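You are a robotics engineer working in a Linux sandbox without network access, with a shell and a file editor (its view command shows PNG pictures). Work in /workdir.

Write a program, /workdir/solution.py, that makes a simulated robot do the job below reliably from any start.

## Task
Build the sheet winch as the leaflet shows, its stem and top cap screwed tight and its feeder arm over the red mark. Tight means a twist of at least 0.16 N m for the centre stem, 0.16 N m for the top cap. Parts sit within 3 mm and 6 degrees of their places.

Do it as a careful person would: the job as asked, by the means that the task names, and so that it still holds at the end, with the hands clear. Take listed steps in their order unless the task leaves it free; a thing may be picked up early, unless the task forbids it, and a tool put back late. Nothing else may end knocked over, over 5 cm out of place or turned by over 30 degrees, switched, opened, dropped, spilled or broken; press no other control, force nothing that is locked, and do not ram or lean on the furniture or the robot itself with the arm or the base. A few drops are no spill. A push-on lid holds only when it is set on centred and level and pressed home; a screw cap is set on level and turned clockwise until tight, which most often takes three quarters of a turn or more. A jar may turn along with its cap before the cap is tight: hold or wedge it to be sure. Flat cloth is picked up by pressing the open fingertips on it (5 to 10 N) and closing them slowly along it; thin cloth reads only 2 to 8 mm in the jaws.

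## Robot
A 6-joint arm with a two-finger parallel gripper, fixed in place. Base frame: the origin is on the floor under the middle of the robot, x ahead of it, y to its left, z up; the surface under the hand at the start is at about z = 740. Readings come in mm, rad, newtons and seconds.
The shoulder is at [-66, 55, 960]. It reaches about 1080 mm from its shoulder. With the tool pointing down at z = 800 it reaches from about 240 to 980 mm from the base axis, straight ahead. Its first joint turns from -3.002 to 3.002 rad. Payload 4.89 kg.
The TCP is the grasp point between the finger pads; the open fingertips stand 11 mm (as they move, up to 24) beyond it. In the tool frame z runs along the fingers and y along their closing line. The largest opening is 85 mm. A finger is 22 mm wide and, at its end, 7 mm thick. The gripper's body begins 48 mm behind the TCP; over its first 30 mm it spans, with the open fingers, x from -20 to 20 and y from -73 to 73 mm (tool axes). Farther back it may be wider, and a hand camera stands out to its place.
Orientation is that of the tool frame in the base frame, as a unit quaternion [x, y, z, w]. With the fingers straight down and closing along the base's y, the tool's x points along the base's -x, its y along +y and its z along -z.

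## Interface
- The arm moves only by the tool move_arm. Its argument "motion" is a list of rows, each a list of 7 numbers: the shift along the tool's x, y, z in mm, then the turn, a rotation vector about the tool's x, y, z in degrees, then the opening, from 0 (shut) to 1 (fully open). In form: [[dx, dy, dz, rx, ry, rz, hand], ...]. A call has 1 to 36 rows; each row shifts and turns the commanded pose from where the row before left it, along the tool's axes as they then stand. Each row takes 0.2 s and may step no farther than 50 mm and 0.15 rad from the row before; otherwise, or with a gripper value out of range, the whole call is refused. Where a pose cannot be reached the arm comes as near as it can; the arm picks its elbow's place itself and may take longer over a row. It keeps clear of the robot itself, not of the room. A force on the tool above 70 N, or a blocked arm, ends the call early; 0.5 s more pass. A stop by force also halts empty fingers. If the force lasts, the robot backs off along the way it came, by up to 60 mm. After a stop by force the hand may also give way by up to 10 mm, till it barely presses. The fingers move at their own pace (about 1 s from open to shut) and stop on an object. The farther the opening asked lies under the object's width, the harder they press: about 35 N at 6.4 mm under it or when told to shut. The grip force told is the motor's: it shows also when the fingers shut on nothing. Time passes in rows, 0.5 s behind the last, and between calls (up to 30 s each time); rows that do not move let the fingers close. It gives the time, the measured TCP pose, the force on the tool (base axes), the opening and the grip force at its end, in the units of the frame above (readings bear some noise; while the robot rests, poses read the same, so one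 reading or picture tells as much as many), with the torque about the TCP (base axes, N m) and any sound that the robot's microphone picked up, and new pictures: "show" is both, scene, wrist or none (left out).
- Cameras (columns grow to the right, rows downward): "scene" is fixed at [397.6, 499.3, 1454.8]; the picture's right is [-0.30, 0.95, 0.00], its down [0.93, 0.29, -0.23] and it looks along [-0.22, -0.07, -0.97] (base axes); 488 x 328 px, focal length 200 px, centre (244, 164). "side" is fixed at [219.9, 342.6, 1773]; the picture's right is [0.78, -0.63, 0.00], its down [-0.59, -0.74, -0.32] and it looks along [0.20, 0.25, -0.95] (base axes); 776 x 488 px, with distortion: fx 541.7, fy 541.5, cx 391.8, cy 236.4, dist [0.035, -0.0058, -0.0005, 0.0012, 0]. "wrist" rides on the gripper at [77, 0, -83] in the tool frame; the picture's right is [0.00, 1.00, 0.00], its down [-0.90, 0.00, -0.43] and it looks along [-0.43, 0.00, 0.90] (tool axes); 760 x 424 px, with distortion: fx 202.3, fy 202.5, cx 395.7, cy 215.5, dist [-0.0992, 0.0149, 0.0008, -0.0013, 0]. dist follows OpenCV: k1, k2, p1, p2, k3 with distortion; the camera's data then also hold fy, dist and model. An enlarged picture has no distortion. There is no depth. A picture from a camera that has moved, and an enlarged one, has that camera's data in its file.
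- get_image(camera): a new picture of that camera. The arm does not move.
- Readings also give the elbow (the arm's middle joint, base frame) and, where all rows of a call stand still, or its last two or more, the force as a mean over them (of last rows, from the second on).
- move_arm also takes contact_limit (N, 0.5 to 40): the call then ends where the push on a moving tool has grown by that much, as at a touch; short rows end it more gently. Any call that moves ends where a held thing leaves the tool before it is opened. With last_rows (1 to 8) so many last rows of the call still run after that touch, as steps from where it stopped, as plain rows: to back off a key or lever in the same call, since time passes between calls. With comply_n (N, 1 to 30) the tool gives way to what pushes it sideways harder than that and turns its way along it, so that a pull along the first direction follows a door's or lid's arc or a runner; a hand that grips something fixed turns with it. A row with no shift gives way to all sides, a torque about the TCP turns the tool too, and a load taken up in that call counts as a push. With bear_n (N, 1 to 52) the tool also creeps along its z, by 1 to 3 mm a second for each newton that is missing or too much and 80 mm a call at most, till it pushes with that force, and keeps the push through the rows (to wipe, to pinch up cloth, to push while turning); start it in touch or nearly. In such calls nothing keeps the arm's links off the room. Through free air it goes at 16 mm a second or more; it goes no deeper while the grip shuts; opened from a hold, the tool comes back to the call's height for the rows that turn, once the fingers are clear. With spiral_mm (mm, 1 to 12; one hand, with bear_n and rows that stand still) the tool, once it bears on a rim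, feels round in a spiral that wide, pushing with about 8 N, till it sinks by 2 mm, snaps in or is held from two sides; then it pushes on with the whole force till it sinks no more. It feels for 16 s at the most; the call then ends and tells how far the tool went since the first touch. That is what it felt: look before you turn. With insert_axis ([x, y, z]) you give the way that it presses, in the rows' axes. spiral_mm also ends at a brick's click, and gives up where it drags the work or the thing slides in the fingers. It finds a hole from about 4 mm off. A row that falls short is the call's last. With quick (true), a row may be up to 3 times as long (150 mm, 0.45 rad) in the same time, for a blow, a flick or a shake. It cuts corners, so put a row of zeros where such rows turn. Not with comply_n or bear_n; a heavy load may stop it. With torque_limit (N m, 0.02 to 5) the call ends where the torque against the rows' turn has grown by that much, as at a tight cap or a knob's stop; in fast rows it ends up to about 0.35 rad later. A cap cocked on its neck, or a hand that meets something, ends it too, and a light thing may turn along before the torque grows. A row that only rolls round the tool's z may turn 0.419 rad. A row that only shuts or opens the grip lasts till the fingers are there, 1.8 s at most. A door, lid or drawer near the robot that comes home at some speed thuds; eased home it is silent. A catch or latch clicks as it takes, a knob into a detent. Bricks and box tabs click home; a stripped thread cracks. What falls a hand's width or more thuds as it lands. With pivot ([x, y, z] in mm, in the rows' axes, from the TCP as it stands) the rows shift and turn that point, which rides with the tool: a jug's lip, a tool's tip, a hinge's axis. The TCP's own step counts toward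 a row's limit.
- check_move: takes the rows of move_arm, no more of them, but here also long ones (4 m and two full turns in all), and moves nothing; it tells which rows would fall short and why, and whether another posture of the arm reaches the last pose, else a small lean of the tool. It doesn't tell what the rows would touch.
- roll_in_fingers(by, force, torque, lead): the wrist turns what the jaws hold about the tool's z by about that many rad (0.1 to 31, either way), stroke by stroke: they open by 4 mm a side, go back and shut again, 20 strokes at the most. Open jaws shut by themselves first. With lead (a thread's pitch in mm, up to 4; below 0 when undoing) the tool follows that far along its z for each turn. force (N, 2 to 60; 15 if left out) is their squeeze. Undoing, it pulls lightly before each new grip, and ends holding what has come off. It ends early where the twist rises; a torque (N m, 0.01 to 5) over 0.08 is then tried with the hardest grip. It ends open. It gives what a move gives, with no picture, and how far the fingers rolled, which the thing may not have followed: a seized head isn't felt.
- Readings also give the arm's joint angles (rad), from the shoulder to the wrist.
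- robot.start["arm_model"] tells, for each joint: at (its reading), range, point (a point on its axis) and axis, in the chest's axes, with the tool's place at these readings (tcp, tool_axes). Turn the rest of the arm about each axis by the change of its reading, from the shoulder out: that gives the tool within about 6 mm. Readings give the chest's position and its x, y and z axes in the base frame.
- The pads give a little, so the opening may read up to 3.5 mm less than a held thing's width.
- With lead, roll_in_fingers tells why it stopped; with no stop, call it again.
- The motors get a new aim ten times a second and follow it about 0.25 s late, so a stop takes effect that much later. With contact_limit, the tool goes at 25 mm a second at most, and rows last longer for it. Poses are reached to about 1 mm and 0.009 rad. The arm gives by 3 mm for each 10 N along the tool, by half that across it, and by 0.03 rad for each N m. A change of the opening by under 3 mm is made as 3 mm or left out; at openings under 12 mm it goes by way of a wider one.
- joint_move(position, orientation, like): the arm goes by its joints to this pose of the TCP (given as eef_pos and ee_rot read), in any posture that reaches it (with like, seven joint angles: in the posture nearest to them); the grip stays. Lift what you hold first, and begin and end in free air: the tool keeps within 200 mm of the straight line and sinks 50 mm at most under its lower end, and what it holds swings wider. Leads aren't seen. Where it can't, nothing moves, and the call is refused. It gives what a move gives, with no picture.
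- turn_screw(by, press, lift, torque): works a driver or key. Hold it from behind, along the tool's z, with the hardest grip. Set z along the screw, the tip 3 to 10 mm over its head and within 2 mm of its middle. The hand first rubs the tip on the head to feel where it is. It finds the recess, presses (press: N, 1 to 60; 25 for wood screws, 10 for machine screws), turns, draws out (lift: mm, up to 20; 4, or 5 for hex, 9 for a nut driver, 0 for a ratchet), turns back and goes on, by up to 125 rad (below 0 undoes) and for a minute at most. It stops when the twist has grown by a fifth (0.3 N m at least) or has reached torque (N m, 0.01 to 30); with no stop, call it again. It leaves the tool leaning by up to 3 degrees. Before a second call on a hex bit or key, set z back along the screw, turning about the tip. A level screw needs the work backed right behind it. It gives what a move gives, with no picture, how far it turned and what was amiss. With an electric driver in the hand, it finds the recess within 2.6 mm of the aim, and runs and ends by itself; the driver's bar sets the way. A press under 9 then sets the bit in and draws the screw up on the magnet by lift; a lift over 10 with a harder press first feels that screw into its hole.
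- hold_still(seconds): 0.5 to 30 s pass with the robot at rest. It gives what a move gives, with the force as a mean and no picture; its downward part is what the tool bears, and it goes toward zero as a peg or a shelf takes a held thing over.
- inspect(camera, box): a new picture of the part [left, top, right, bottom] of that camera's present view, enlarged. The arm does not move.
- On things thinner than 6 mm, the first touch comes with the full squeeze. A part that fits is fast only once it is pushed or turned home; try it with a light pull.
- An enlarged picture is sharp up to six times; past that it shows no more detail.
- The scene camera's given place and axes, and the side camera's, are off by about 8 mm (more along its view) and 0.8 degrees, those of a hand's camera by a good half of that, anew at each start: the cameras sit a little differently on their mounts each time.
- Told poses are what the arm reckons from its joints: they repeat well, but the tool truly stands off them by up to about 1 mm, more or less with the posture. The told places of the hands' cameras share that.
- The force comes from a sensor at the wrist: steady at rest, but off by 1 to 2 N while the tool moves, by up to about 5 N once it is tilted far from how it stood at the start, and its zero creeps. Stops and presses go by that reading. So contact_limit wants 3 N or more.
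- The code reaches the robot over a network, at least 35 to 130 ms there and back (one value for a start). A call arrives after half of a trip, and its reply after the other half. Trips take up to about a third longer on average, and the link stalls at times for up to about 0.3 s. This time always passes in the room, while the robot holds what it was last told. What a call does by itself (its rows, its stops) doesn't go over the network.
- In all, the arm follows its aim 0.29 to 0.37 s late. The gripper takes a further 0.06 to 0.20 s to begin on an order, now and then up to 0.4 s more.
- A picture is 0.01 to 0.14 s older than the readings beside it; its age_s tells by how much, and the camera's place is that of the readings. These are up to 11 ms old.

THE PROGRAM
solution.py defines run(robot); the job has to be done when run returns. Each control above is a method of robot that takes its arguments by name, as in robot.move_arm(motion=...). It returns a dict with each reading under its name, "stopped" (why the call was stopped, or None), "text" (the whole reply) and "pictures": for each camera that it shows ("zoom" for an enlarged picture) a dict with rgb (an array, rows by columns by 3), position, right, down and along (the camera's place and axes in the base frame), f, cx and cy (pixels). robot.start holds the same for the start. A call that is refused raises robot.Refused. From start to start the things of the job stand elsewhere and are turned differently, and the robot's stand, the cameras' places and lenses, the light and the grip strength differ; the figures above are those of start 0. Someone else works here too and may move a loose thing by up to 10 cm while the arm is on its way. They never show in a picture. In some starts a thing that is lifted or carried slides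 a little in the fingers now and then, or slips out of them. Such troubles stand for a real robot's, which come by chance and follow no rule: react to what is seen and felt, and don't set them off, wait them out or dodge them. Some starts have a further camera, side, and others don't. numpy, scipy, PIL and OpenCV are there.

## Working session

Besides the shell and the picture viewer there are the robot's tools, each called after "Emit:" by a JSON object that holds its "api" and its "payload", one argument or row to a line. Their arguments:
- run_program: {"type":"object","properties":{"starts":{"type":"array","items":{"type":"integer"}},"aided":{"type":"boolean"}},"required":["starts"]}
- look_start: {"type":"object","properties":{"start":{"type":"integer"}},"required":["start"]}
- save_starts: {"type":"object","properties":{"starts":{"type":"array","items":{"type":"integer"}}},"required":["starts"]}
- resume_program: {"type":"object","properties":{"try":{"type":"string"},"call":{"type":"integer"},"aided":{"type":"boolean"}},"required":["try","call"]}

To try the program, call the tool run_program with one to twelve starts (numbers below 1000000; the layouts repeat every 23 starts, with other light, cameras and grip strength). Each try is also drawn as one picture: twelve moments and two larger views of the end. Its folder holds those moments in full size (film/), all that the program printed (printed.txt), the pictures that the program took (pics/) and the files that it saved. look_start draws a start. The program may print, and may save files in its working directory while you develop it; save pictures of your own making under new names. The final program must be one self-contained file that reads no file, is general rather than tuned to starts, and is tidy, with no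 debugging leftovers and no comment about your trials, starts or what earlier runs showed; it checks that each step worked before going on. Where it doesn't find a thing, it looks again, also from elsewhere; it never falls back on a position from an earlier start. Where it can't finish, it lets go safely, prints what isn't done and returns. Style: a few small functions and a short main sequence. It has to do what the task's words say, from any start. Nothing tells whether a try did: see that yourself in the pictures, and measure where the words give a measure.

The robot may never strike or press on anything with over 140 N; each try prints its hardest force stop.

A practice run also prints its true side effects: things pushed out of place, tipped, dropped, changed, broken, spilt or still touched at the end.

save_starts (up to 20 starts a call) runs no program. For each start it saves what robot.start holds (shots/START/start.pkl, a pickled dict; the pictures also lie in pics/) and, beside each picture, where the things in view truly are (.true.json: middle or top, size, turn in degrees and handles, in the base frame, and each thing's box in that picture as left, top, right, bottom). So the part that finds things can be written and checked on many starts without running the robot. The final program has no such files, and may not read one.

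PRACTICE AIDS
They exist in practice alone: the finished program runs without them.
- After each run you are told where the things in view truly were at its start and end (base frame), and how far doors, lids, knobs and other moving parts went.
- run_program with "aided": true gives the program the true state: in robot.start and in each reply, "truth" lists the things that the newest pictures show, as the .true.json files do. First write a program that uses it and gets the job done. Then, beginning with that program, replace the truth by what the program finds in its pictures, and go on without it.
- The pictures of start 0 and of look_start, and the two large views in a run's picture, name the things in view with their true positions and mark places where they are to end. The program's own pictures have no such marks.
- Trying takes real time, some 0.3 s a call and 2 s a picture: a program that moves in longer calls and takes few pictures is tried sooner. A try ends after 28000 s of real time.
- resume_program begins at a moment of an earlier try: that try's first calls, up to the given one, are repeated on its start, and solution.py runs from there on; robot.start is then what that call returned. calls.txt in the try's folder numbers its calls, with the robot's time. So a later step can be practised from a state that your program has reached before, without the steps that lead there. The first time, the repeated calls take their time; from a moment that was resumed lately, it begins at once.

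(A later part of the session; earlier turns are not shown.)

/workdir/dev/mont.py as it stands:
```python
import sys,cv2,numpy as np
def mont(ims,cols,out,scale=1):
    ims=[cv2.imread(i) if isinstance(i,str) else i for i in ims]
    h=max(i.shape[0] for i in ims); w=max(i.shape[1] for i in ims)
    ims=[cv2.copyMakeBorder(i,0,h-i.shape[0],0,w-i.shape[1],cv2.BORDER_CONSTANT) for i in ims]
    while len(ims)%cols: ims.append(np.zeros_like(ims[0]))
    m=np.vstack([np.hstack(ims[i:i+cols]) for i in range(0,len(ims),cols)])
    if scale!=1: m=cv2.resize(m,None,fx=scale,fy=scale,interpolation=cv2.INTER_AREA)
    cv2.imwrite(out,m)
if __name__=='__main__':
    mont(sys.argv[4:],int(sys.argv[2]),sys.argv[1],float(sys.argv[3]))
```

```bash
cd /workdir; ls; ls runs dev; cat runs/010_start0/printed.txt; cat dev/lib1.py; cat dev/e7.py
```

```text
dev
pics
runs
shots
solution.py
start0
dev:
cal0.npy
e1.py
e2.py
e3.py
e4.py
e5.py
e6.py
e7.py
last.sh
lib0.py
lib1.py
mont.py
t1.py
t2.py
t3.py
t4.py
vis0.py

runs:
002_start0
003_start0
004_start0
005_start0
006_start0
007_start0
008_start0
009_start0
010_start0
SHORT [ 216.15  862.31 1040.  ] [ 229.2  845.9 1039.3]
main shaft fit [0.87 1.76 0.  ] 5.111508369445801
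SHORT [ 263.74  919.07 1040.  ] [ 249.5  857.9 1038.2]
SHORT [263.74 919.07 905.56] [234.5 849.3 905.3]
SHORT [284.2  967.91 905.74] [266.7 891.2 899.7]
SHORT [261.66 938.58 909.66] [267.9 899.5 900.1]
SHORT [260.82 932.77 909.38] [267.8 899.4 900.6]
 exact [  4.06 -19.67  -4.96]
STOP off line stopped in row 3: the force on the tool changed by as much as was asked; the commanded pose now lies on the row's line, as far along as the tool got
 down t 146.3 [266.8 900.2 894. ] F [-0.9  0.   1.4] T [-0.02, -0.11, 0.01] w 36.4 0.1 stopped in row 3: the force on the tool changed by as much as was asked; the commanded pose now lies on the row's line, as far along as the tool got []
 grip t 148.0 [266.6 899.4 895.7] F [-1.3  0.3  4.7] T [0.03, -0.08, 0.02] w 12.4 0.1 None []
 off [11.64  0.   25.43]
SHORT [ 266.8  900.2 1040. ] [267.1 897.7 917.7]
 up t 150.4 [267.1 897.7 917.7] F [-0.6  0.3 -0.2] T [-0.04, -0.1, -0.02] w 12.4 0.1 None []
SHORT [ 386.64  684.44 1048.11] [386.4 681.8 925. ]
SHORT [ 386.64  684.44 1043.11] [386.3 682.  919.7]
SHORT [ 386.88  686.15 1129.5 ] [ 386.1  683.1 1006.6]
SHORT [ 387.02  685.38 1068.67] [ 386.5  683.  1031.5]
SHORT [ 386.74  685.45 1051.24] [ 386.9  684.5 1039.9]
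 exact [ 0.26  0.06 -3.21]
SHORT [386.64 684.44 922.61] [387.3 685.5 918.5]
 ins t 170.4 [387.3 685.5 918.5] F [0.  0.6 0.1] T [-0.09, -0.01, 0.05] w 12.4 0.1 None []
  bottom at 768.7604637976638
 open t 171.8 [387.3 685.6 918.5] F [0.1 0.6 0.2] T [-0.09, -0.01, 0.06] w 32.5 0.0 None []
SHORT [ 386.64  684.44 1040.  ] [ 386.7  684.8 1035.9]
[([266.0, 921.0, 807.0], 0, [744.0, 871.0])]
SHORT [189.58 673.55 960.  ] [189.9 675.3 955. ]
drum washer fit [-0.02  1.3   0.  ] 9.07253360748291
SHORT [242.98 730.3  960.  ] [243.8 731.6 955.9]
SHORT [242.98 730.3  788.16] [244.2 732.9 783.7]
SHORT [242.12 728.47 791.28] [243.4 731.5 786.8]
 exact [-0.08 -0.1  -0.26]
 down t 188.4 [243.  730.5 773.1] F [-0.2  0.4  0.7] T [-0.04, -0.02, 0.03] w 61.2 0.1 None []
 grip t 189.9 [243.1 730.5 773.4] F [0.1 0.4 0.9] T [-0.05, -0.01, 0.03] w 46.8 28.7 None []
 off [ 0.1  0.  14.9]
 up t 193.1 [243.  729.1 960.5] F [ 0.3  0.5 -0.4] T [-0.07, 0.06, -0.01] w 46.8 28.8 None []
 exact [ 0.15  0.1  -0.1 ]
 ins t 205.7 [375.7 673.4 846.3] F [-0.5  0.5  0.3] T [-0.05, -0.07, 0.03] w 46.8 28.5 None []
  bottom at 827.4014384227439
 open t 207.1 [375.7 673.4 846.3] F [-0.5  0.6  0.6] T [-0.07, -0.07, 0.03] w 57.6 0.1 None []
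[([375.0, 671.0, 790.0], 0, [788.0, 792.0])]
roller bearing fit [-0.44  1.73  0.  ] 5.956706523895264
 exact [ 0.04 -0.53 -0.28]
 down t 226.7 [178.4 839.1 768.8] F [0.  0.7 0.3] T [-0.11, 0.0, 0.01] w 52.9 0.0 None []
 grip t 228.0 [178.4 839.  768.9] F [0.3 0.6 0.5] T [-0.08, 0.02, 0.0] w 37.6 30.8 None []
 off [0.27 0.   8.4 ]
 up t 231.2 [178.4 837.7 960.5] F [ 0.1  0.8 -0.3] T [-0.12, 0.0, -0.01] w 37.6 30.8 None []
 exact [-0.27 -0.12  0.5 ]
 ins t 243.0 [375.6 673.5 852.8] F [ 0.4 -0.3  0.2] T [0.02, 0.03, 0.03] w 37.6 30.7 None []
  bottom at 824.4012017148759
 open t 244.2 [375.6 673.5 852.8] F [0.3 0.  0.5] T [0.0, 0.02, 0.04] w 48.5 0.1 None []
[([375.0, 671.0, 802.0], 0, [792.0, 812.0]), ([191.0, 621.0, 750.0], 0, [740.0, 760.0])]
bearing spacer fit [0.38 1.91 0.  ] 6.7998046875
SHORT [ 96.38 906.91 960.  ] [ 90.1 893.1 961.5]
SHORT [ 96.38 906.91 783.76] [ 90.6 895.2 785.1]
SHORT [100.42 915.1  782.82] [ 90.6 904.4 784. ]
SHORT [100.42 908.66 783.59] [ 93.  907.5 784.2]
SHORT [ 98.74 906.49 783.45] [ 95.  908.4 783.4]
 exact [-1.38  1.49 -0.36]
 down t 263.1 [ 94.9 908.5 765.2] F [-0.4  0.4  0.3] T [-0.05, -0.06, 0.03] w 48.5 0.2 None []
 grip t 264.4 [ 94.9 908.5 765.5] F [-0.2  0.1  0.8] T [-0.02, -0.05, 0.03] w 36.4 29.9 None []
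 off [ 2.16  0.   12.98]
SHORT [ 96.38 906.91 960.  ] [ 94.6 905.6 919.6]
 up t 267.2 [ 94.6 905.6 919.6] F [-0.2  0.3 -0.1] T [-0.05, -0.03, 0.0] w 36.4 29.7 None []
SHORT [376.51 674.35 960.  ] [382.4 849.1 919.3]
SHORT [376.51 674.35 932.98] [382.3 849.5 892.3]
SHORT [372.46 551.75 961.45] [450.5 747.2 918.6]
SHORT [324.72 623.36 943.04] [438.3 675.2 926.6]
SHORT [333.26 673.76 937.44] [403.7 649.8 930.7]
 exact [ 27.19 -24.55  -2.28]
STOP off line stopped in row 10: the force on the tool changed by as much as was asked; the commanded pose now lies on the row's line, as far along as the tool got
 ins t 279.1 [403.7 650.2 911.3] F [0.2 0.1 1.9] T [0.01, 0.06, 0.04] w 36.4 29.8 stopped in row 10: the force on the tool changed by as much as was asked; the commanded pose now lies on the row's line, as far along as the tool got []
  bottom at 886.2704578335699
 open t 280.5 [403.5 650.4 910.1] F [-0.1 -0.1  0.2] T [0.03, -0.04, 0.02] w 46.1 0.0 None []
[([458.0, 613.0, 746.0], 0, [740.0, 752.0])]
roller bearing fit [-0.48  1.03  0.  ] 6.395998954772949
 exact [-0.42 -0.53 -0.48]
 down t 298.8 [190.2 621.5 768.6] F [0.2 0.5 0.5] T [-0.08, 0.02, -0.01] w 52.0 0.0 None []
 grip t 300.2 [190.2 621.4 768.6] F [-0.2  0.5  0.6] T [-0.06, -0.03, 0.0] w 37.2 29.4 None []
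 off [-0.73  0.    8.1 ]
 up t 303.4 [189.9 621.9 960.6] F [ 0.1  0.3 -0.7] T [-0.04, -0.01, -0.01] w 37.2 29.2 None []
 exact [-0.36  0.48  0.  ]
 ins t 316.1 [374.7 672.4 852.2] F [0.  0.3 0.1] T [-0.02, -0.02, 0.02] w 37.2 29.8 None []
  bottom at 824.1033114061393
 open t 317.5 [374.7 672.4 852.1] F [0.  0.3 0.4] T [-0.01, -0.02, 0.03] w 48.5 0.0 None []
[([375.0, 671.0, 802.0], 0, [792.0, 812.0]), ([375.0, 672.0, 822.0], 0, [812.0, 832.0])]
ribbed drum fit [0.06 0.76 0.  ] 7.915754318237305
 exact [-0.16 -0.16  1.8 ]
 down t 333.6 [614.6 323.4 853.5] F [0.1 0.5 0.1] T [-0.05, 0.03, 0.03] w 54.4 0.0 None []
 grip t 334.9 [615.  322.7 853.4] F [-0.7  0.7  1.8] T [0.07, 0.1, -0.02] w 39.6 30.9 None []
 off [-0.38  0.    2.9 ]
 up t 338.1 [ 614.9  323.5 1051.3] F [ 0.   0.6 -5.1] T [-0.09, -0.03, 0.0] w 39.6 31.0 None []
 exact [-0.01 -0.46 -0.1 ]
 ins t 357.0 [374.9 672.5 876. ] F [ 0.1  0.7 -2.7] T [-0.04, -0.01, 0.01] w 39.6 30.5 stopped in row 14: the force on the tool changed by as much as was asked; the commanded pose now lies on the row's line, as far along as the tool got []
  bottom at 763.095869405165
 open t 358.3 [374.9 672.6 876.1] F [0.  0.6 0.3] T [-0.07, -0.02, 0.01] w 50.3 0.1 None []
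[([375.0, 672.0, 818.0], 0, [763.0, 873.0])]
lower jaw fit [-0.08  1.67  0.  ] 6.223503112792969
 exact [-0.12  0.13 -0.05]
 down t 374.9 [500.9 471.9 758.1] F [-0.1  0.1  0.1] T [-0.03, -0.02, 0.01] w 84.3 0.1 None []
 grip t 376.2 [500.9 471.8 758.1] F [0.3 0.2 1.2] T [-0.02, 0.04, 0.0] w 70.0 29.9 None []
 off [0.06 0.   8.6 ]
 up t 379.4 [500.9 472.  959.8] F [ 0.   0.  -0.6] T [-0.01, 0.0, 0.01] w 70.0 29.7 None []
 exact [-0.13 -0.38  0.2 ]
 ins t 391.5 [375.  673.6 867.7] F [-0.1  0.1  1.2] T [0.02, -0.06, 0.01] w 70.0 29.4 stopped in row 22: the force on the tool changed by as much as was asked; the commanded pose now lies on the row's line, as far along as the tool got []
  bottom at 850.1002694027553
 open t 392.7 [374.9 673.5 867.7] F [0.  0.1 0.1] T [0.0, -0.01, 0.01] w 79.6 0.1 None []
[([374.0, 673.0, 854.0], 0, [850.0, 859.0])]
stripper ring fit [0.61 1.09 0.  ] 7.149534225463867
 exact [-0.31 -0.29 -0.01]
 down t 407.6 [644.  524.9 762.3] F [0.1 0.3 0.5] T [-0.04, 0.01, 0.01] w 65.6 0.1 None []
 grip t 408.9 [644.1 524.8 762.4] F [0.1 0.  0.7] T [-0.02, -0.01, 0.0] w 52.0 31.4 None []
 off [-0.58  0.   15.9 ]
 up t 412.1 [644.1 524.8 960.2] F [ 0.1  0.3 -0.5] T [-0.04, 0.02, 0.0] w 52.0 30.6 None []
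 exact [ 0.23  0.78 -0.2 ]
 ins t 423.1 [374.9 673.6 881.2] F [ 0.2 -0.5  1.1] T [0.05, -0.03, 0.01] w 52.0 31.3 stopped in row 19: the force on the tool changed by as much as was asked; the commanded pose now lies on the row's line, as far along as the tool got []
  bottom at 859.2993458878975
 open t 424.3 [374.9 673.6 881.3] F [-0.2 -0.3  0.7] T [0.04, -0.03, 0.01] w 61.5 0.1 None []
[([374.0, 673.0, 862.0], 0, [859.0, 865.0])]
import numpy as np, cv2, pickle
from scipy.spatial.transform import Rotation as Rot
from scipy.optimize import least_squares, minimize
np.set_printoptions(suppress=True,linewidth=200,precision=2)
UP=np.array([0,0,1.])
def rv(v): return Rot.from_rotvec(v).as_matrix()
def down(yaw):
    c,s=np.cos(yaw),np.sin(yaw)
    return np.array([[c,s,0],[s,-c,0],[0,0,-1.]])
def unit(v): return v/np.linalg.norm(v)
def wrap(a): return (a+np.pi)%(2*np.pi)-np.pi
def azim(p): return np.arctan2(p[1],p[0]-60)-np.arcsin(134/np.hypot(p[1],p[0]-60))
def split(p,R):
    z=R[:,2]; ax=np.cross(-UP,z); t=ax/max(np.linalg.norm(ax),1e-9)*np.arccos(np.clip(-z[2],-1,1))
    x=rv(-t)@R[:,0]; a=azim(p)+np.pi
    return t,a+wrap(np.arctan2(x[1],x[0])-a)
def reach(w): return np.interp(w,[0,15,25,35,45,55,65,75,85],[24.3,24.5,24.3,23.4,22,20.3,17.8,14.9,11.2])
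class Hand:
    def __init__(s,robot):
        s.r=robot; s.hand=1.0; s.read(robot.start); s.ap,s.aR=s.p,s.R; s.hand=min(1,s.width/85)
    def read(s,o):
        s.o=o; s.p=np.array(o['eef_pos'],float); s.R=Rot.from_quat(o['ee_rot']).as_matrix(); s.width=o['gripper_width']; s.F=np.array(o['ft_force']); return o
    def sync(s): s.ap,s.aR=s.p,s.R
    def rows(s,p,R,step,turn=.13):
        t0,y0=split(s.ap,s.aR); t1,y1=split(p,R)
        n=max(1,int(np.ceil(max(np.linalg.norm(p-s.ap)/step,(np.linalg.norm(t1-t0)+abs(y1-y0))/turn))))
        out=[]; q,Q=s.ap,s.aR
        for k in np.arange(1,n+1)/n:
            q2=s.ap+k*(p-s.ap); Q2=rv(t0+k*(t1-t0))@down(y0+k*(y1-y0))
            out.append([*map(float,Q.T@(q2-q)),*map(float,Rot.from_matrix(Q.T@Q2).as_rotvec(degrees=True)),s.hand]); q,Q=q2,Q2
        return out
    def go(s,p,R=None,step=45,rest=0,**kw):
        p=np.array(p,float); R=s.aR if R is None else R
        rows=s.rows(p,R,step)+[[0.]*6+[s.hand]]*rest
        for i in range(0,len(rows),36):
            o=s.read(s.r.move_arm(motion=rows[i:i+36],**kw))
            if o['stopped']: break
        if o['stopped']:
            d=unit(p-s.ap); s.ap=s.ap+d*(d@(s.p-s.ap)); s.aR=R
            if np.linalg.norm(s.ap-s.p)>2: print('STOP off line',o['stopped']); s.sync()
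        else: s.ap,s.aR=p,R
        if np.linalg.norm(s.ap-s.p)>3: print('SHORT',s.ap,s.p)
        return o
    def grip(s,w,n=1):
        s.hand=float(np.clip(w/85,0,1))
        return s.read(s.r.move_arm(motion=[[0,0,0,0,0,0,s.hand]]*n))
    def exact(s,p,R=None):
        p=np.array(p,float); s.go(p,R,rest=1)
        for i in range(3):
            e=p-s.p
            if np.linalg.norm(e[:2])<.45: break
            s.go(s.ap+.7*e,rest=1); s.ap=p
        return s.p-p
    def zoom(s,P,mag=6):
        c=s.p+s.R@np.array([77,0,-83.])
        C=s.R@np.array([[0,1,0],[-.9029,0,-.4298],[-.4298,0,.9029]]).T
        v=C.T@(np.array(P)-c); x,y=v[0]/v[2],v[1]/v[2]; r2=x*x+y*y; k=1-.0992*r2+.0149*r2*r2
        u,w=395.7+202.3*x*k,215.5+202.5*y*k
        a,b=380/mag,212/mag
        u=np.clip(u,a,760-a); w=np.clip(w,b,424-b)
        return Cam(s.r.inspect(camera='wrist',box=[int(u-a),int(w-b),int(u+a),int(w+b)])['pictures']['zoom'],CAL)
    def say(s,tag): print(tag,'t',s.o['time'],s.p,'F',s.F,'T',s.o['wrist_torque'],'w',s.width,s.o['grip_force'],s.o['stopped'] and s.o['stopped'][:200], [l for l in s.o['text'].split('\n') if 'sound' in l or 'heard' in l])
CAL=np.r_[-3.48,.16,5.27,np.radians([-.56,.37,-.03])]
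class Cam:
    def __init__(s,pic,cal=np.zeros(6)):
        s.pic=pic; u,_,v=np.linalg.svd(np.array([pic['right'],pic['down'],pic['along']]).T); s.C0=u@v
        s.p0=np.array(pic['position'],float); s.f=pic['f']; s.c=np.array([pic['cx'],pic['cy']]); s.rgb=pic['rgb']; s.set(cal)
        s.img=cv2.GaussianBlur(s.rgb.astype(np.float32),(0,0),0.8)
    def set(s,cal):
        s.p=s.p0+s.C0@cal[:3]; s.C=s.C0@rv(cal[3:6]); return s
    def proj(s,X):
        v=(np.asarray(X)-s.p)@s.C; return v[...,:2]/v[...,2:]*s.f+s.c
    def samp(s,uv,img=None):
        uv=uv.astype(np.float32); return cv2.remap(s.img if img is None else img,uv[...,0],uv[...,1],cv2.INTER_LINEAR,borderMode=cv2.BORDER_REPLICATE)
RAD={'gear pin':[4.8,6],'winch gear':[6.45,7.25,12.25],'main shaft':[10,11],'drum washer':[14.1,15,23.55],'roller bearing':[14.8,18.85],'bearing spacer':[14,14.85,18.2],
'ribbed drum':[14.6,19.05,19.9],'lower jaw':[20.55,21.65,34.65],'stripper ring':[20.45,21.35,25.5],'upper jaw':[20.5,21.5,34.85],'top cap':[13.4,15,20.15,22.05]}
def fit(c,P,radii,span=3):
    a=np.arange(90)*2*np.pi/90; e=np.stack([np.cos(a),np.sin(a),0*a],1); rs=np.array(radii)
    def sc(xy,d):
        X=P+np.r_[xy,0]; I=[c.samp(c.proj(X+(rs+k)[None,:,None]*e[:,None])) for k in (-d,d)]
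        return np.sqrt(np.linalg.norm(I[0]-I[1],axis=2)).mean()
    g=np.arange(-span,span+.1,.5); x=np.array(max((sc([x,y],.5),x,y) for x in g for y in g)[1:])
    s=minimize(lambda xy:-sc(xy,.2),x,method='Nelder-Mead',options=dict(initial_simplex=x+[[0,0],[.3,0],[0,.3]],xatol=.02,fatol=.01))
    return P+np.r_[s.x,0],-s.fun
BASE=np.array([374.98,672.83,762.5]); BYAW=np.radians(-45.12); EH=np.array([np.cos(BYAW),np.sin(BYAW),0])
def truth(h,name):
    T=[t for t in h.r.get_image(camera='side')['truth'] if t['name']==name]
    return T
def over(h,p,R,z=910):
    if h.ap[2]<z-1: h.go([*h.ap[:2],z])
    h.go([p[0],p[1],max(z,p[2])],R,rest=1)
def pick(h,t,yaw,tipz,width,squeeze=8,margin=14,Z=910):
    P=np.array([*t['centre'][:2],t['foot_top_z'][1]+.5])
    h.hand=min(85,width+margin)/85
    R=down(azim(P)+np.pi+2.7); over(h,P-77*R[:,0],R,Z)
    P2,sc=fit(h.zoom(P,5 if width<60 else 4),P,RAD[t['name']]); print(t['name'],'fit',P2-P,sc); P=P2
    R=down(yaw); over(h,P,R,Z); z=tipz+reach(width)
    print(' exact',h.exact([*P[:2],P[2]+35],R))
    h.go([*P[:2],z],step=10,contact_limit=6); h.say(' down')
    h.grip(width-squeeze); h.say(' grip')
    off=h.R.T@(P-h.p); off[1]=0; print(' off',off)
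    h.go([*h.ap[:2],Z]); h.say(' up')
    return off
import json
T0=[("main shaft",[266,921,807],871),("drum washer",[243,729,756],758),("roller bearing",[179,837,750],760),("roller bearing",[191,621,750],760),("bearing spacer",[96,905,746],752),
("ribbed drum",[615,323,795],850),("lower jaw",[501,470,744],749),("stripper ring",[644,524,743],746),("upper jaw",[481,818,745],750),("top cap",[310,495,749],759)]
def pick2(h,t,roll,lean,tipz,width,Z=960,squeeze=10,margin=14,pitch=0):
    P=np.array([*t[1][:2],t[2]+.5]); 
    for tt in truth(h,t[0]):
        if np.hypot(*(np.array(tt['centre'][:2])-P[:2]))<110 and abs(tt['foot_top_z'][1]-t[2])<2: P[:2]=tt['centre'][:2]
    h.hand=min(85,width+margin)/85
    R=down(azim(P)+np.pi+2.8); over(h,P-77*R[:,0],R,Z)
    P2,sc=fit(h.zoom(P,5 if t[2]<800 else 3),P,RAD[t[0]]); print(t[0],'fit',P2-P,sc); P=P2
    R=down(azim(P)+np.pi+roll)@rv([0,lean,0]); G=np.r_[P[:2],tipz+11*abs(np.sin(lean))]; p=G-R[:,2]*reach(width)
    over(h,p,R,Z)
    print(' exact',h.exact(p+UP*(P[2]-tipz+8),R))
    h.go(p,step=10,contact_limit=6); h.say(' down')
    h.grip(width-squeeze); h.say(' grip')
    off=h.R.T@(P-h.p); off[1]=0; print(' off',off)
    h.go(h.ap+UP*25,step=10); h.go([*h.ap[:2],Z],rest=2); h.say(' up')
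    return off,lean
def put(h,name,g,height,entry,stop,width,Z=960):
    off,lean=g
    R=down(BYAW+np.pi*1.5)@rv([0,lean,0]); p=np.r_[BASE[:2],entry+height]-R@off
    h.go([*p[:2],max(Z,p[2]+10)],R); print(' exact',h.exact(p+UP*5,R)); h.zoom(h.p+h.R@off,2)
    q=p-UP*(entry-stop)
    h.go(q-UP*2,step=3,contact_limit=8); h.say(' ins'); print('  bottom at',(h.p+h.R@off)[2]-height)
    h.zoom(h.p+h.R@off,2)
    h.grip(min(85,width+10)); h.say(' open'); h.go([*h.ap[:2],Z]); h.zoom(BASE+UP*80,2); print([(t['centre'],t['tilt'],t['foot_top_z']) for t in truth(h,name)])
def run(robot):
    h=Hand(robot); h.go(h.ap+UP*80,down(BYAW+np.pi*1.5))
    g=pick2(h,T0[0],2.8,.2,857,22,Z=1040); put(h,'main shaft',g,127,888.5,775,22,Z=1040)
    g=pick2(h,T0[1],1.57-.5,0,754.5-3,47); put(h,'drum washer',g,4,903,830,47)
    g=pick2(h,T0[2],0,0,745,38); put(h,'roller bearing',g,20,903,825,38)
    g=pick2(h,T0[4],0,0,742,36); put(h,'bearing spacer',g,12,903,830,36)
    g=pick2(h,T0[3],0,0,745,38); put(h,'roller bearing',g,20,903,825,38)
    g=pick2(h,T0[5],0,0,829,40,Z=1050); put(h,'ribbed drum',g,110,903,762,40,Z=1050)
    g=pick2(h,T0[6],0,0,741.5,70); put(h,'lower jaw',g,9,903,845,70)
    g=pick2(h,T0[7],0,0,741.5,52); put(h,'stripper ring',g,6,903,850,52)
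```

View /workdir/start0/pics/000_side.png

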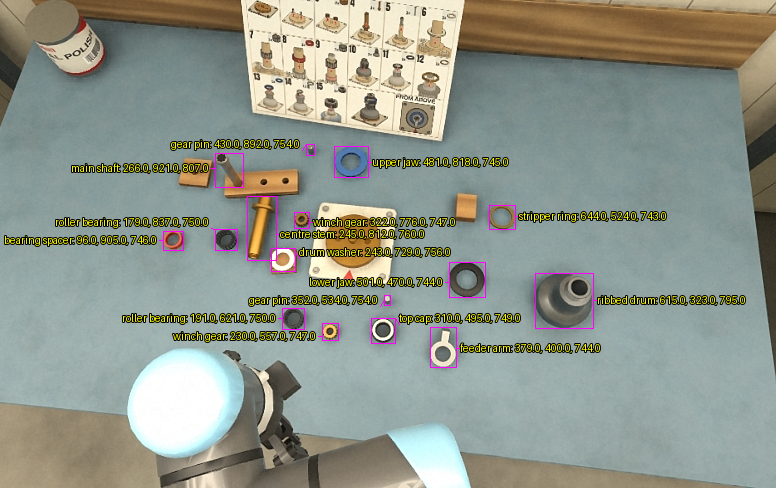

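View /workdir/runs/010_start0/film.png

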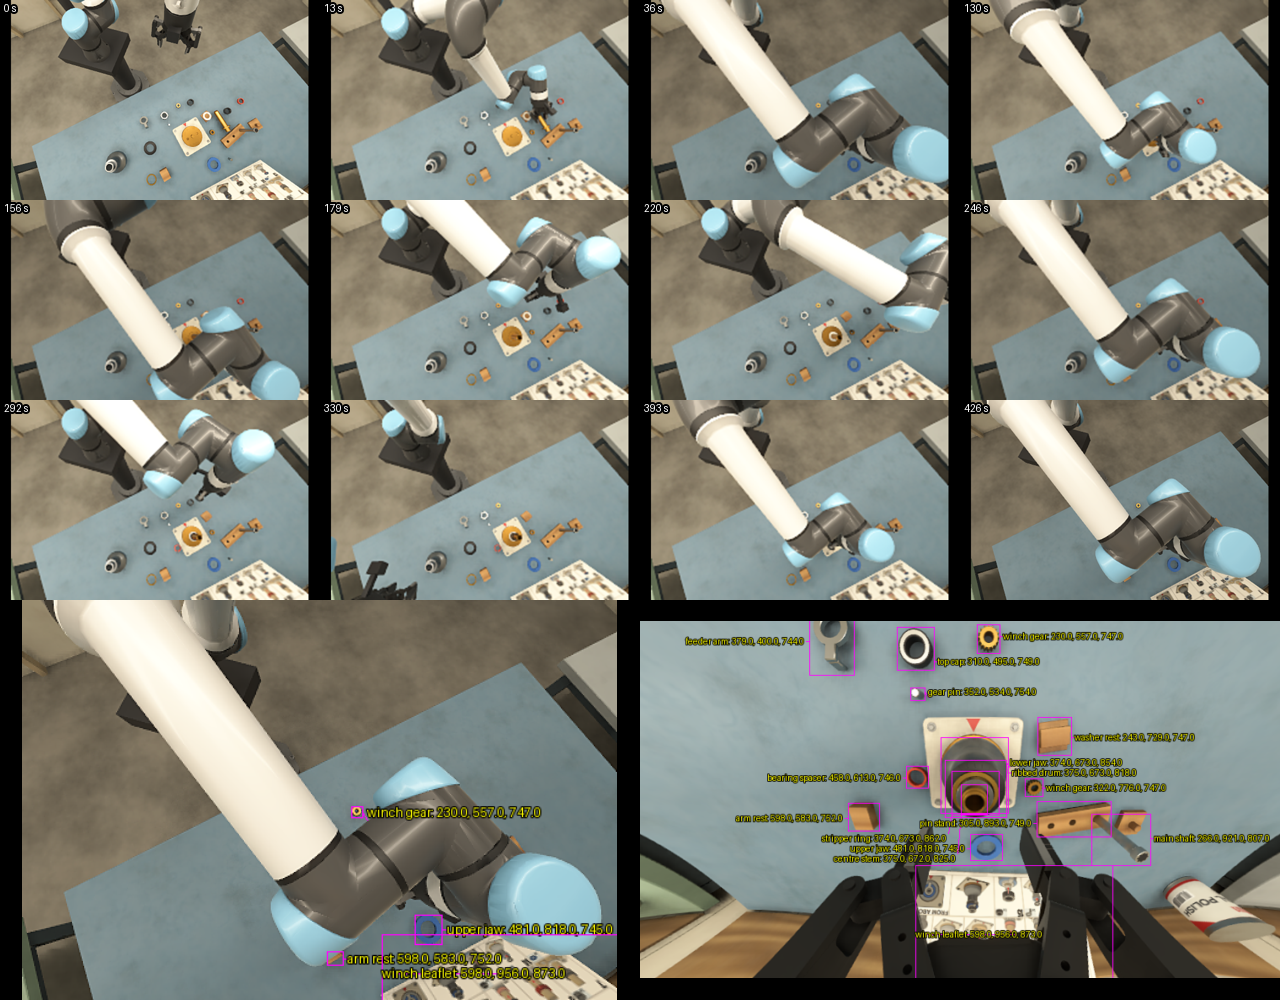

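```bash
cd /workdir; ls runs/010_start0 runs/010_start0/pics runs/004_start0/pics runs/003_start0/pics | head -150; python3 -c "
import json
for t in json.load(open('shots/0/pics/000_side.true.json')): print(t)
" | head -60; cat dev/t2.py; cat dev/vis0.py
```

```text
runs/003_start0/pics:
000_scene.json
000_scene.png
000_side.json
000_side.png
000_wrist.json
000_wrist.png
002_zoom.json
002_zoom.png
004_zoom.json
004_zoom.png
007_zoom.json
007_zoom.png
009_zoom.json
009_zoom.png
011_zoom.json
011_zoom.png
013_zoom.json
013_zoom.png
016_zoom.json
016_zoom.png
018_zoom.json
018_zoom.png
020_zoom.json
020_zoom.png
023_zoom.json
023_zoom.png
025_zoom.json
025_zoom.png
027_zoom.json
027_zoom.png
030_zoom.json
030_zoom.png
032_zoom.json
032_zoom.png
034_zoom.json
034_zoom.png
036_zoom.json
036_zoom.png
039_zoom.json
039_zoom.png
041_zoom.json
041_zoom.png
044_zoom.json
044_zoom.png
046_zoom.json
046_zoom.png
049_zoom.json
049_zoom.png
051_zoom.json
051_zoom.png
053_zoom.json
053_zoom.png
056_zoom.json
056_zoom.png
058_zoom.json
058_zoom.png
061_zoom.json
061_zoom.png

runs/004_start0/pics:
000_scene.json
000_scene.png
000_side.json
000_side.png
000_wrist.json
000_wrist.png
005_zoom.json
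005_zoom.png
010_zoom.json
010_zoom.png
015_zoom.json
015_zoom.png
020_zoom.json
020_zoom.png
021_zoom.json
021_zoom.png
026_zoom.json
026_zoom.png
030_zoom.json
030_zoom.png
035_zoom.json
035_zoom.png
036_zoom.json
036_zoom.png
037_zoom.json
037_zoom.png
042_zoom.json
042_zoom.png
046_zoom.json
046_zoom.png
051_zoom.json
051_zoom.png
056_zoom.json
056_zoom.png
057_zoom.json
057_zoom.png
058_zoom.json
058_zoom.png
059_zoom.json
059_zoom.png
060_zoom.json
060_zoom.png

runs/010_start0:
calls.txt
film
film.png
pics
printed.txt
solution.py

runs/010_start0/pics:
037_side.json
037_side.png
039_side.json
039_side.png
043_zoom.json
043_zoom.png
060_zoom.json
060_zoom.png
064_zoom.json
064_zoom.png
067_zoom.json
067_zoom.png
068_side.json
068_side.png
069_side.json
069_side.png
072_zoom.json
072_zoom.png
086_zoom.json
086_zoom.png
089_zoom.json
089_zoom.png
092_zoom.json
092_zoom.png
093_side.json
093_side.png
094_side.json
094_side.png
096_zoom.json
096_zoom.png
112_zoom.json
112_zoom.png
114_zoom.json
114_zoom.png
118_zoom.json
118_zoom.png
119_side.json
time_s
things
import sys; sys.path.insert(0,'dev')
from vis0 import *; from mont import mont
L=[l for l in pickle.load(open('runs/007_start0/log.pkl','rb')) if l[0]=='base']
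for dc in (0,-.5):
    cams=[Cam(l[3]) for l in L]
    for c in cams: c.c+=dc
    q=np.r_[0,0,0,0,0,0,375,673,761,-np.pi/4,55,6.9,30,8,12]
    obs=[]
    for c in cams[::2]:
        im=c.plane([378,672,760],70,.35).astype(float)
        m=((im[...,0]-im[...,2])>0.45*im[...,0])&(im[...,1]>0.5*im[...,0]); ys,xs=np.nonzero(m)
        c0=np.array([378-70+xs.mean()*.35,672-70+ys.mean()*.35,761])
        d,r,u,e=fitc(c,c0,55.5); 
        for cc in (c,cams[cams.index(c)+1]):
            o=[u if cc is c else u[:0]]
            for off,rr in (((21.3,-21.5,0),6.9),((-21.3,21.5,0),6.9),((0,0,12),8)):
                h,r,uu,e=fitc(cc,d+off,rr,(1.5,.8,.6)); o.append(uu)
            obs.append(o)
    def res(q,split=False):
        cal=q[:6]; x,y,z,yaw,R,hr,hd,sr,sz=q[6:]; out=[]
        e=np.array([np.cos(yaw),np.sin(yaw)]); c0=np.array([x,y])
        for c,o in zip(cams,obs):
            c.set(cal)
            for u,cc,zz,r in zip(o,(c0,c0+hd*e,c0-hd*e,c0),(z,z,z,z+sz),(R,hr,hr,sr)):
                out.append(np.linalg.norm(c.onz(u,zz)[:,:2]-cc,axis=1)-r)
        return out if split else np.concatenate(out)
    s=least_squares(res,q,loss='cauchy',f_scale=.2,x_scale='jac'); q=s.x
    np.set_printoptions(suppress=True)
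    print(s.cost,q[:3].round(2),np.degrees(q[3:6]).round(2),q[6:].round(2),np.degrees(q[9]))
    e=np.array([np.cos(q[9]),np.sin(q[9]),0])*q[12]
    for c,o in zip(cams,obs):
        c.set(q[:6]); print(*[np.r_[(lambda f:(*(f[0]-P)[:2],f[1]))(fitc(c,P,r,(1,.6)))].round(2) for P,r in ((q[6:9]+e,6.9),(q[6:9]-e,6.9),(q[6:9]+[0,0,q[14]],8))])
    if dc==0: np.save('dev/cal0.npy',q)
import numpy as np, cv2, pickle
from scipy.spatial.transform import Rotation as Rot
from scipy.optimize import least_squares
from scipy.ndimage import map_coordinates
def rv(v): return Rot.from_rotvec(v).as_matrix()
class Cam:
    def __init__(s,pic,cal=np.zeros(6)):
        s.pic=pic; s.C0=np.array([pic['right'],pic['down'],pic['along']]).T; 
        u,_,v=np.linalg.svd(s.C0); s.C0=u@v
        s.p0=np.array(pic['position'],float); s.f=pic['f']; s.c=np.array([pic['cx'],pic['cy']]); s.rgb=pic['rgb']; s.set(cal)
        s.img=cv2.GaussianBlur(s.rgb.astype(np.float32),(0,0),0.8)
    def set(s,cal):
        s.p=s.p0+s.C0@cal[:3]; s.C=s.C0@rv(cal[3:6]); return s
    def proj(s,X):
        v=(np.asarray(X)-s.p)@s.C; return v[...,:2]/v[...,2:]*s.f+s.c
    def ray(s,uv):
        uv=np.asarray(uv,float); d=np.concatenate([(uv-s.c)/s.f,np.ones(uv.shape[:-1]+(1,))],-1); return d@s.C.T
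    def onz(s,uv,z):
        d=s.ray(uv); return s.p+d*((z-s.p[2])/d[...,2:])
    def samp(s,uv,img=None):
        uv=uv.astype(np.float32); return cv2.remap(s.img if img is None else img,uv[...,0],uv[...,1],cv2.INTER_LINEAR,borderMode=cv2.BORDER_REPLICATE)
    def plane(s,c,half,res,ex=(1,0,0),ey=(0,1,0)):
        g=np.arange(-half,half+res/2,res); X=np.array(c)+g[None,:,None]*np.array(ex)+g[:,None,None]*np.array(ey)
        return s.samp(s.proj(X),s.rgb)
def circ(c,r,n=90):
    a=np.arange(n)*2*np.pi/n; e=np.stack([np.cos(a),np.sin(a),0*a],1); return np.array(c)+r*e,e
def edgepts(cam,c,r,w,n=90):
    X,e=circ(c,r,n); t=np.arange(-w,w+1e-6,0.08)
    uv=cam.proj(X[:,None]+t[None,:,None]*e[:,None]); P=cam.samp(uv)
    g=np.linalg.norm(P[:,2:]-P[:,:-2],axis=2); k=g.argmax(1)+1
    u=uv[np.arange(n),k]; h,wd=cam.rgb.shape[:2]
    ok=(u[:,0]>3)&(u[:,0]<wd-4)&(u[:,1]>3)&(u[:,1]<h-4)
    return u[ok]
def fitc(cam,c,r,ws=(3,1.5,.8),free_r=True):
    c=np.array(c,float)
    for w in ws:
        u=edgepts(cam,c,r,w); X=cam.onz(u,c[2])[:,:2]
        f=lambda q: np.linalg.norm(X-q[:2],axis=1)-(q[2] if free_r else r)
        s=least_squares(f,[c[0],c[1],r],loss='cauchy',f_scale=.15); c[:2]=s.x[:2]; r=s.x[2] if free_r else r
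    return c,r,u,np.median(abs(s.fun))
```

```bash
cd /workdir; python3 dev/mont.py /tmp/m1.png 4 0.5 runs/004_start0/pics/0{05,10,15,20,21,26,30,35,36,37,42,46,51,56,57,58,59,60}_zoom.png; python3 dev/mont.py /tmp/m2.png 4 0.5 runs/003_start0/pics/*_zoom.png; python3 -c "
import json
for t in json.load(open('shots/0/pics/000_side.true.json'))['things']: print(t)
"; ls pics runs/002_start0/pics
```

```text
{'name': 'gear pin', 'centre': [430.0, 892.0, 754.0], 'size': [12.0, 12.0, 29.0], 'yaw': -103.0, 'tilt': 0, 'foot_top_z': [740.0, 769.0], 'box': [306, 144, 314, 155]}
{'name': 'winch gear', 'centre': [230.0, 557.0, 747.0], 'size': [29.0, 29.0, 14.0], 'yaw': -134.0, 'tilt': 0, 'foot_top_z': [740.0, 754.0], 'box': [322, 323, 338, 340]}
{'name': 'gear pin', 'centre': [352.0, 534.0, 754.0], 'size': [12.0, 12.0, 29.0], 'yaw': 144.0, 'tilt': 0, 'foot_top_z': [740.0, 769.0], 'box': [384, 295, 390, 305]}
{'name': 'winch gear', 'centre': [322.0, 776.0, 747.0], 'size': [29.0, 29.0, 14.0], 'yaw': -45.0, 'tilt': 0, 'foot_top_z': [740.0, 754.0], 'box': [294, 212, 309, 228]}
{'name': 'main shaft', 'centre': [266.0, 921.0, 807.0], 'size': [23.0, 22.0, 127.0], 'yaw': -36.0, 'tilt': 0, 'foot_top_z': [744.0, 871.0], 'box': [215, 153, 243, 187]}
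{'name': 'drum washer', 'centre': [243.0, 729.0, 756.0], 'size': [47.0, 47.0, 4.0], 'yaw': -36.0, 'tilt': 0, 'foot_top_z': [754.0, 758.0], 'box': [271, 248, 295, 271]}
{'name': 'roller bearing', 'centre': [179.0, 837.0, 750.0], 'size': [38.0, 38.0, 20.0], 'yaw': -171.0, 'tilt': 0, 'foot_top_z': [740.0, 760.0], 'box': [215, 229, 237, 250]}
{'name': 'roller bearing', 'centre': [191.0, 621.0, 750.0], 'size': [38.0, 38.0, 20.0], 'yaw': 74.0, 'tilt': 0, 'foot_top_z': [740.0, 760.0], 'box': [282, 308, 304, 329]}
{'name': 'bearing spacer', 'centre': [96.0, 905.0, 746.0], 'size': [36.0, 36.0, 12.0], 'yaw': 125.0, 'tilt': 0, 'foot_top_z': [740.0, 752.0], 'box': [163, 231, 183, 250]}
{'name': 'ribbed drum', 'centre': [615.0, 323.0, 795.0], 'size': [104.0, 104.0, 110.0], 'yaw': -33.0, 'tilt': 0, 'foot_top_z': [740.0, 850.0], 'box': [535, 273, 593, 328]}
{'name': 'lower jaw', 'centre': [501.0, 470.0, 744.0], 'size': [70.0, 70.0, 9.0], 'yaw': -175.0, 'tilt': 0, 'foot_top_z': [740.0, 749.0], 'box': [449, 262, 485, 297]}
{'name': 'stripper ring', 'centre': [644.0, 524.0, 743.0], 'size': [52.0, 52.0, 6.0], 'yaw': -140.0, 'tilt': 0, 'foot_top_z': [740.0, 746.0], 'box': [489, 205, 515, 229]}
{'name': 'upper jaw', 'centre': [481.0, 818.0, 745.0], 'size': [70.0, 70.0, 10.0], 'yaw': -38.0, 'tilt': 0, 'foot_top_z': [740.0, 750.0], 'box': [334, 146, 368, 177]}
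{'name': 'feeder arm', 'centre': [379.0, 400.0, 744.0], 'size': [48.0, 68.0, 28.0], 'yaw': 132.0, 'tilt': 19, 'foot_top_z': [720.0, 768.0], 'box': [430, 327, 456, 367]}
{'name': 'centre stem', 'centre': [245.0, 812.0, 760.0], 'size': [48.0, 48.0, 126.0], 'yaw': 145.0, 'tilt': 96, 'foot_top_z': [721.0, 799.0], 'box': [247, 196, 276, 260]}
{'name': 'top cap', 'centre': [310.0, 495.0, 749.0], 'size': [44.0, 44.0, 19.0], 'yaw': -178.0, 'tilt': 0, 'foot_top_z': [740.0, 759.0], 'box': [371, 318, 395, 343]}
pics:
m.png
m0.png
m1.png
m2.png

runs/002_start0/pics:
000_scene.json
000_scene.png
000_side.json
000_side.png
000_wrist.json
000_wrist.png
001_zoom.json
001_zoom.png
002_zoom.json
002_zoom.png
003_zoom.json
003_zoom.png
004_zoom.json
004_zoom.png
005_zoom.json
005_zoom.png
006_zoom.json
006_zoom.png
007_zoom.json
007_zoom.png
008_zoom.json
008_zoom.png
009_zoom.json
009_zoom.png
010_zoom.json
010_zoom.png
```

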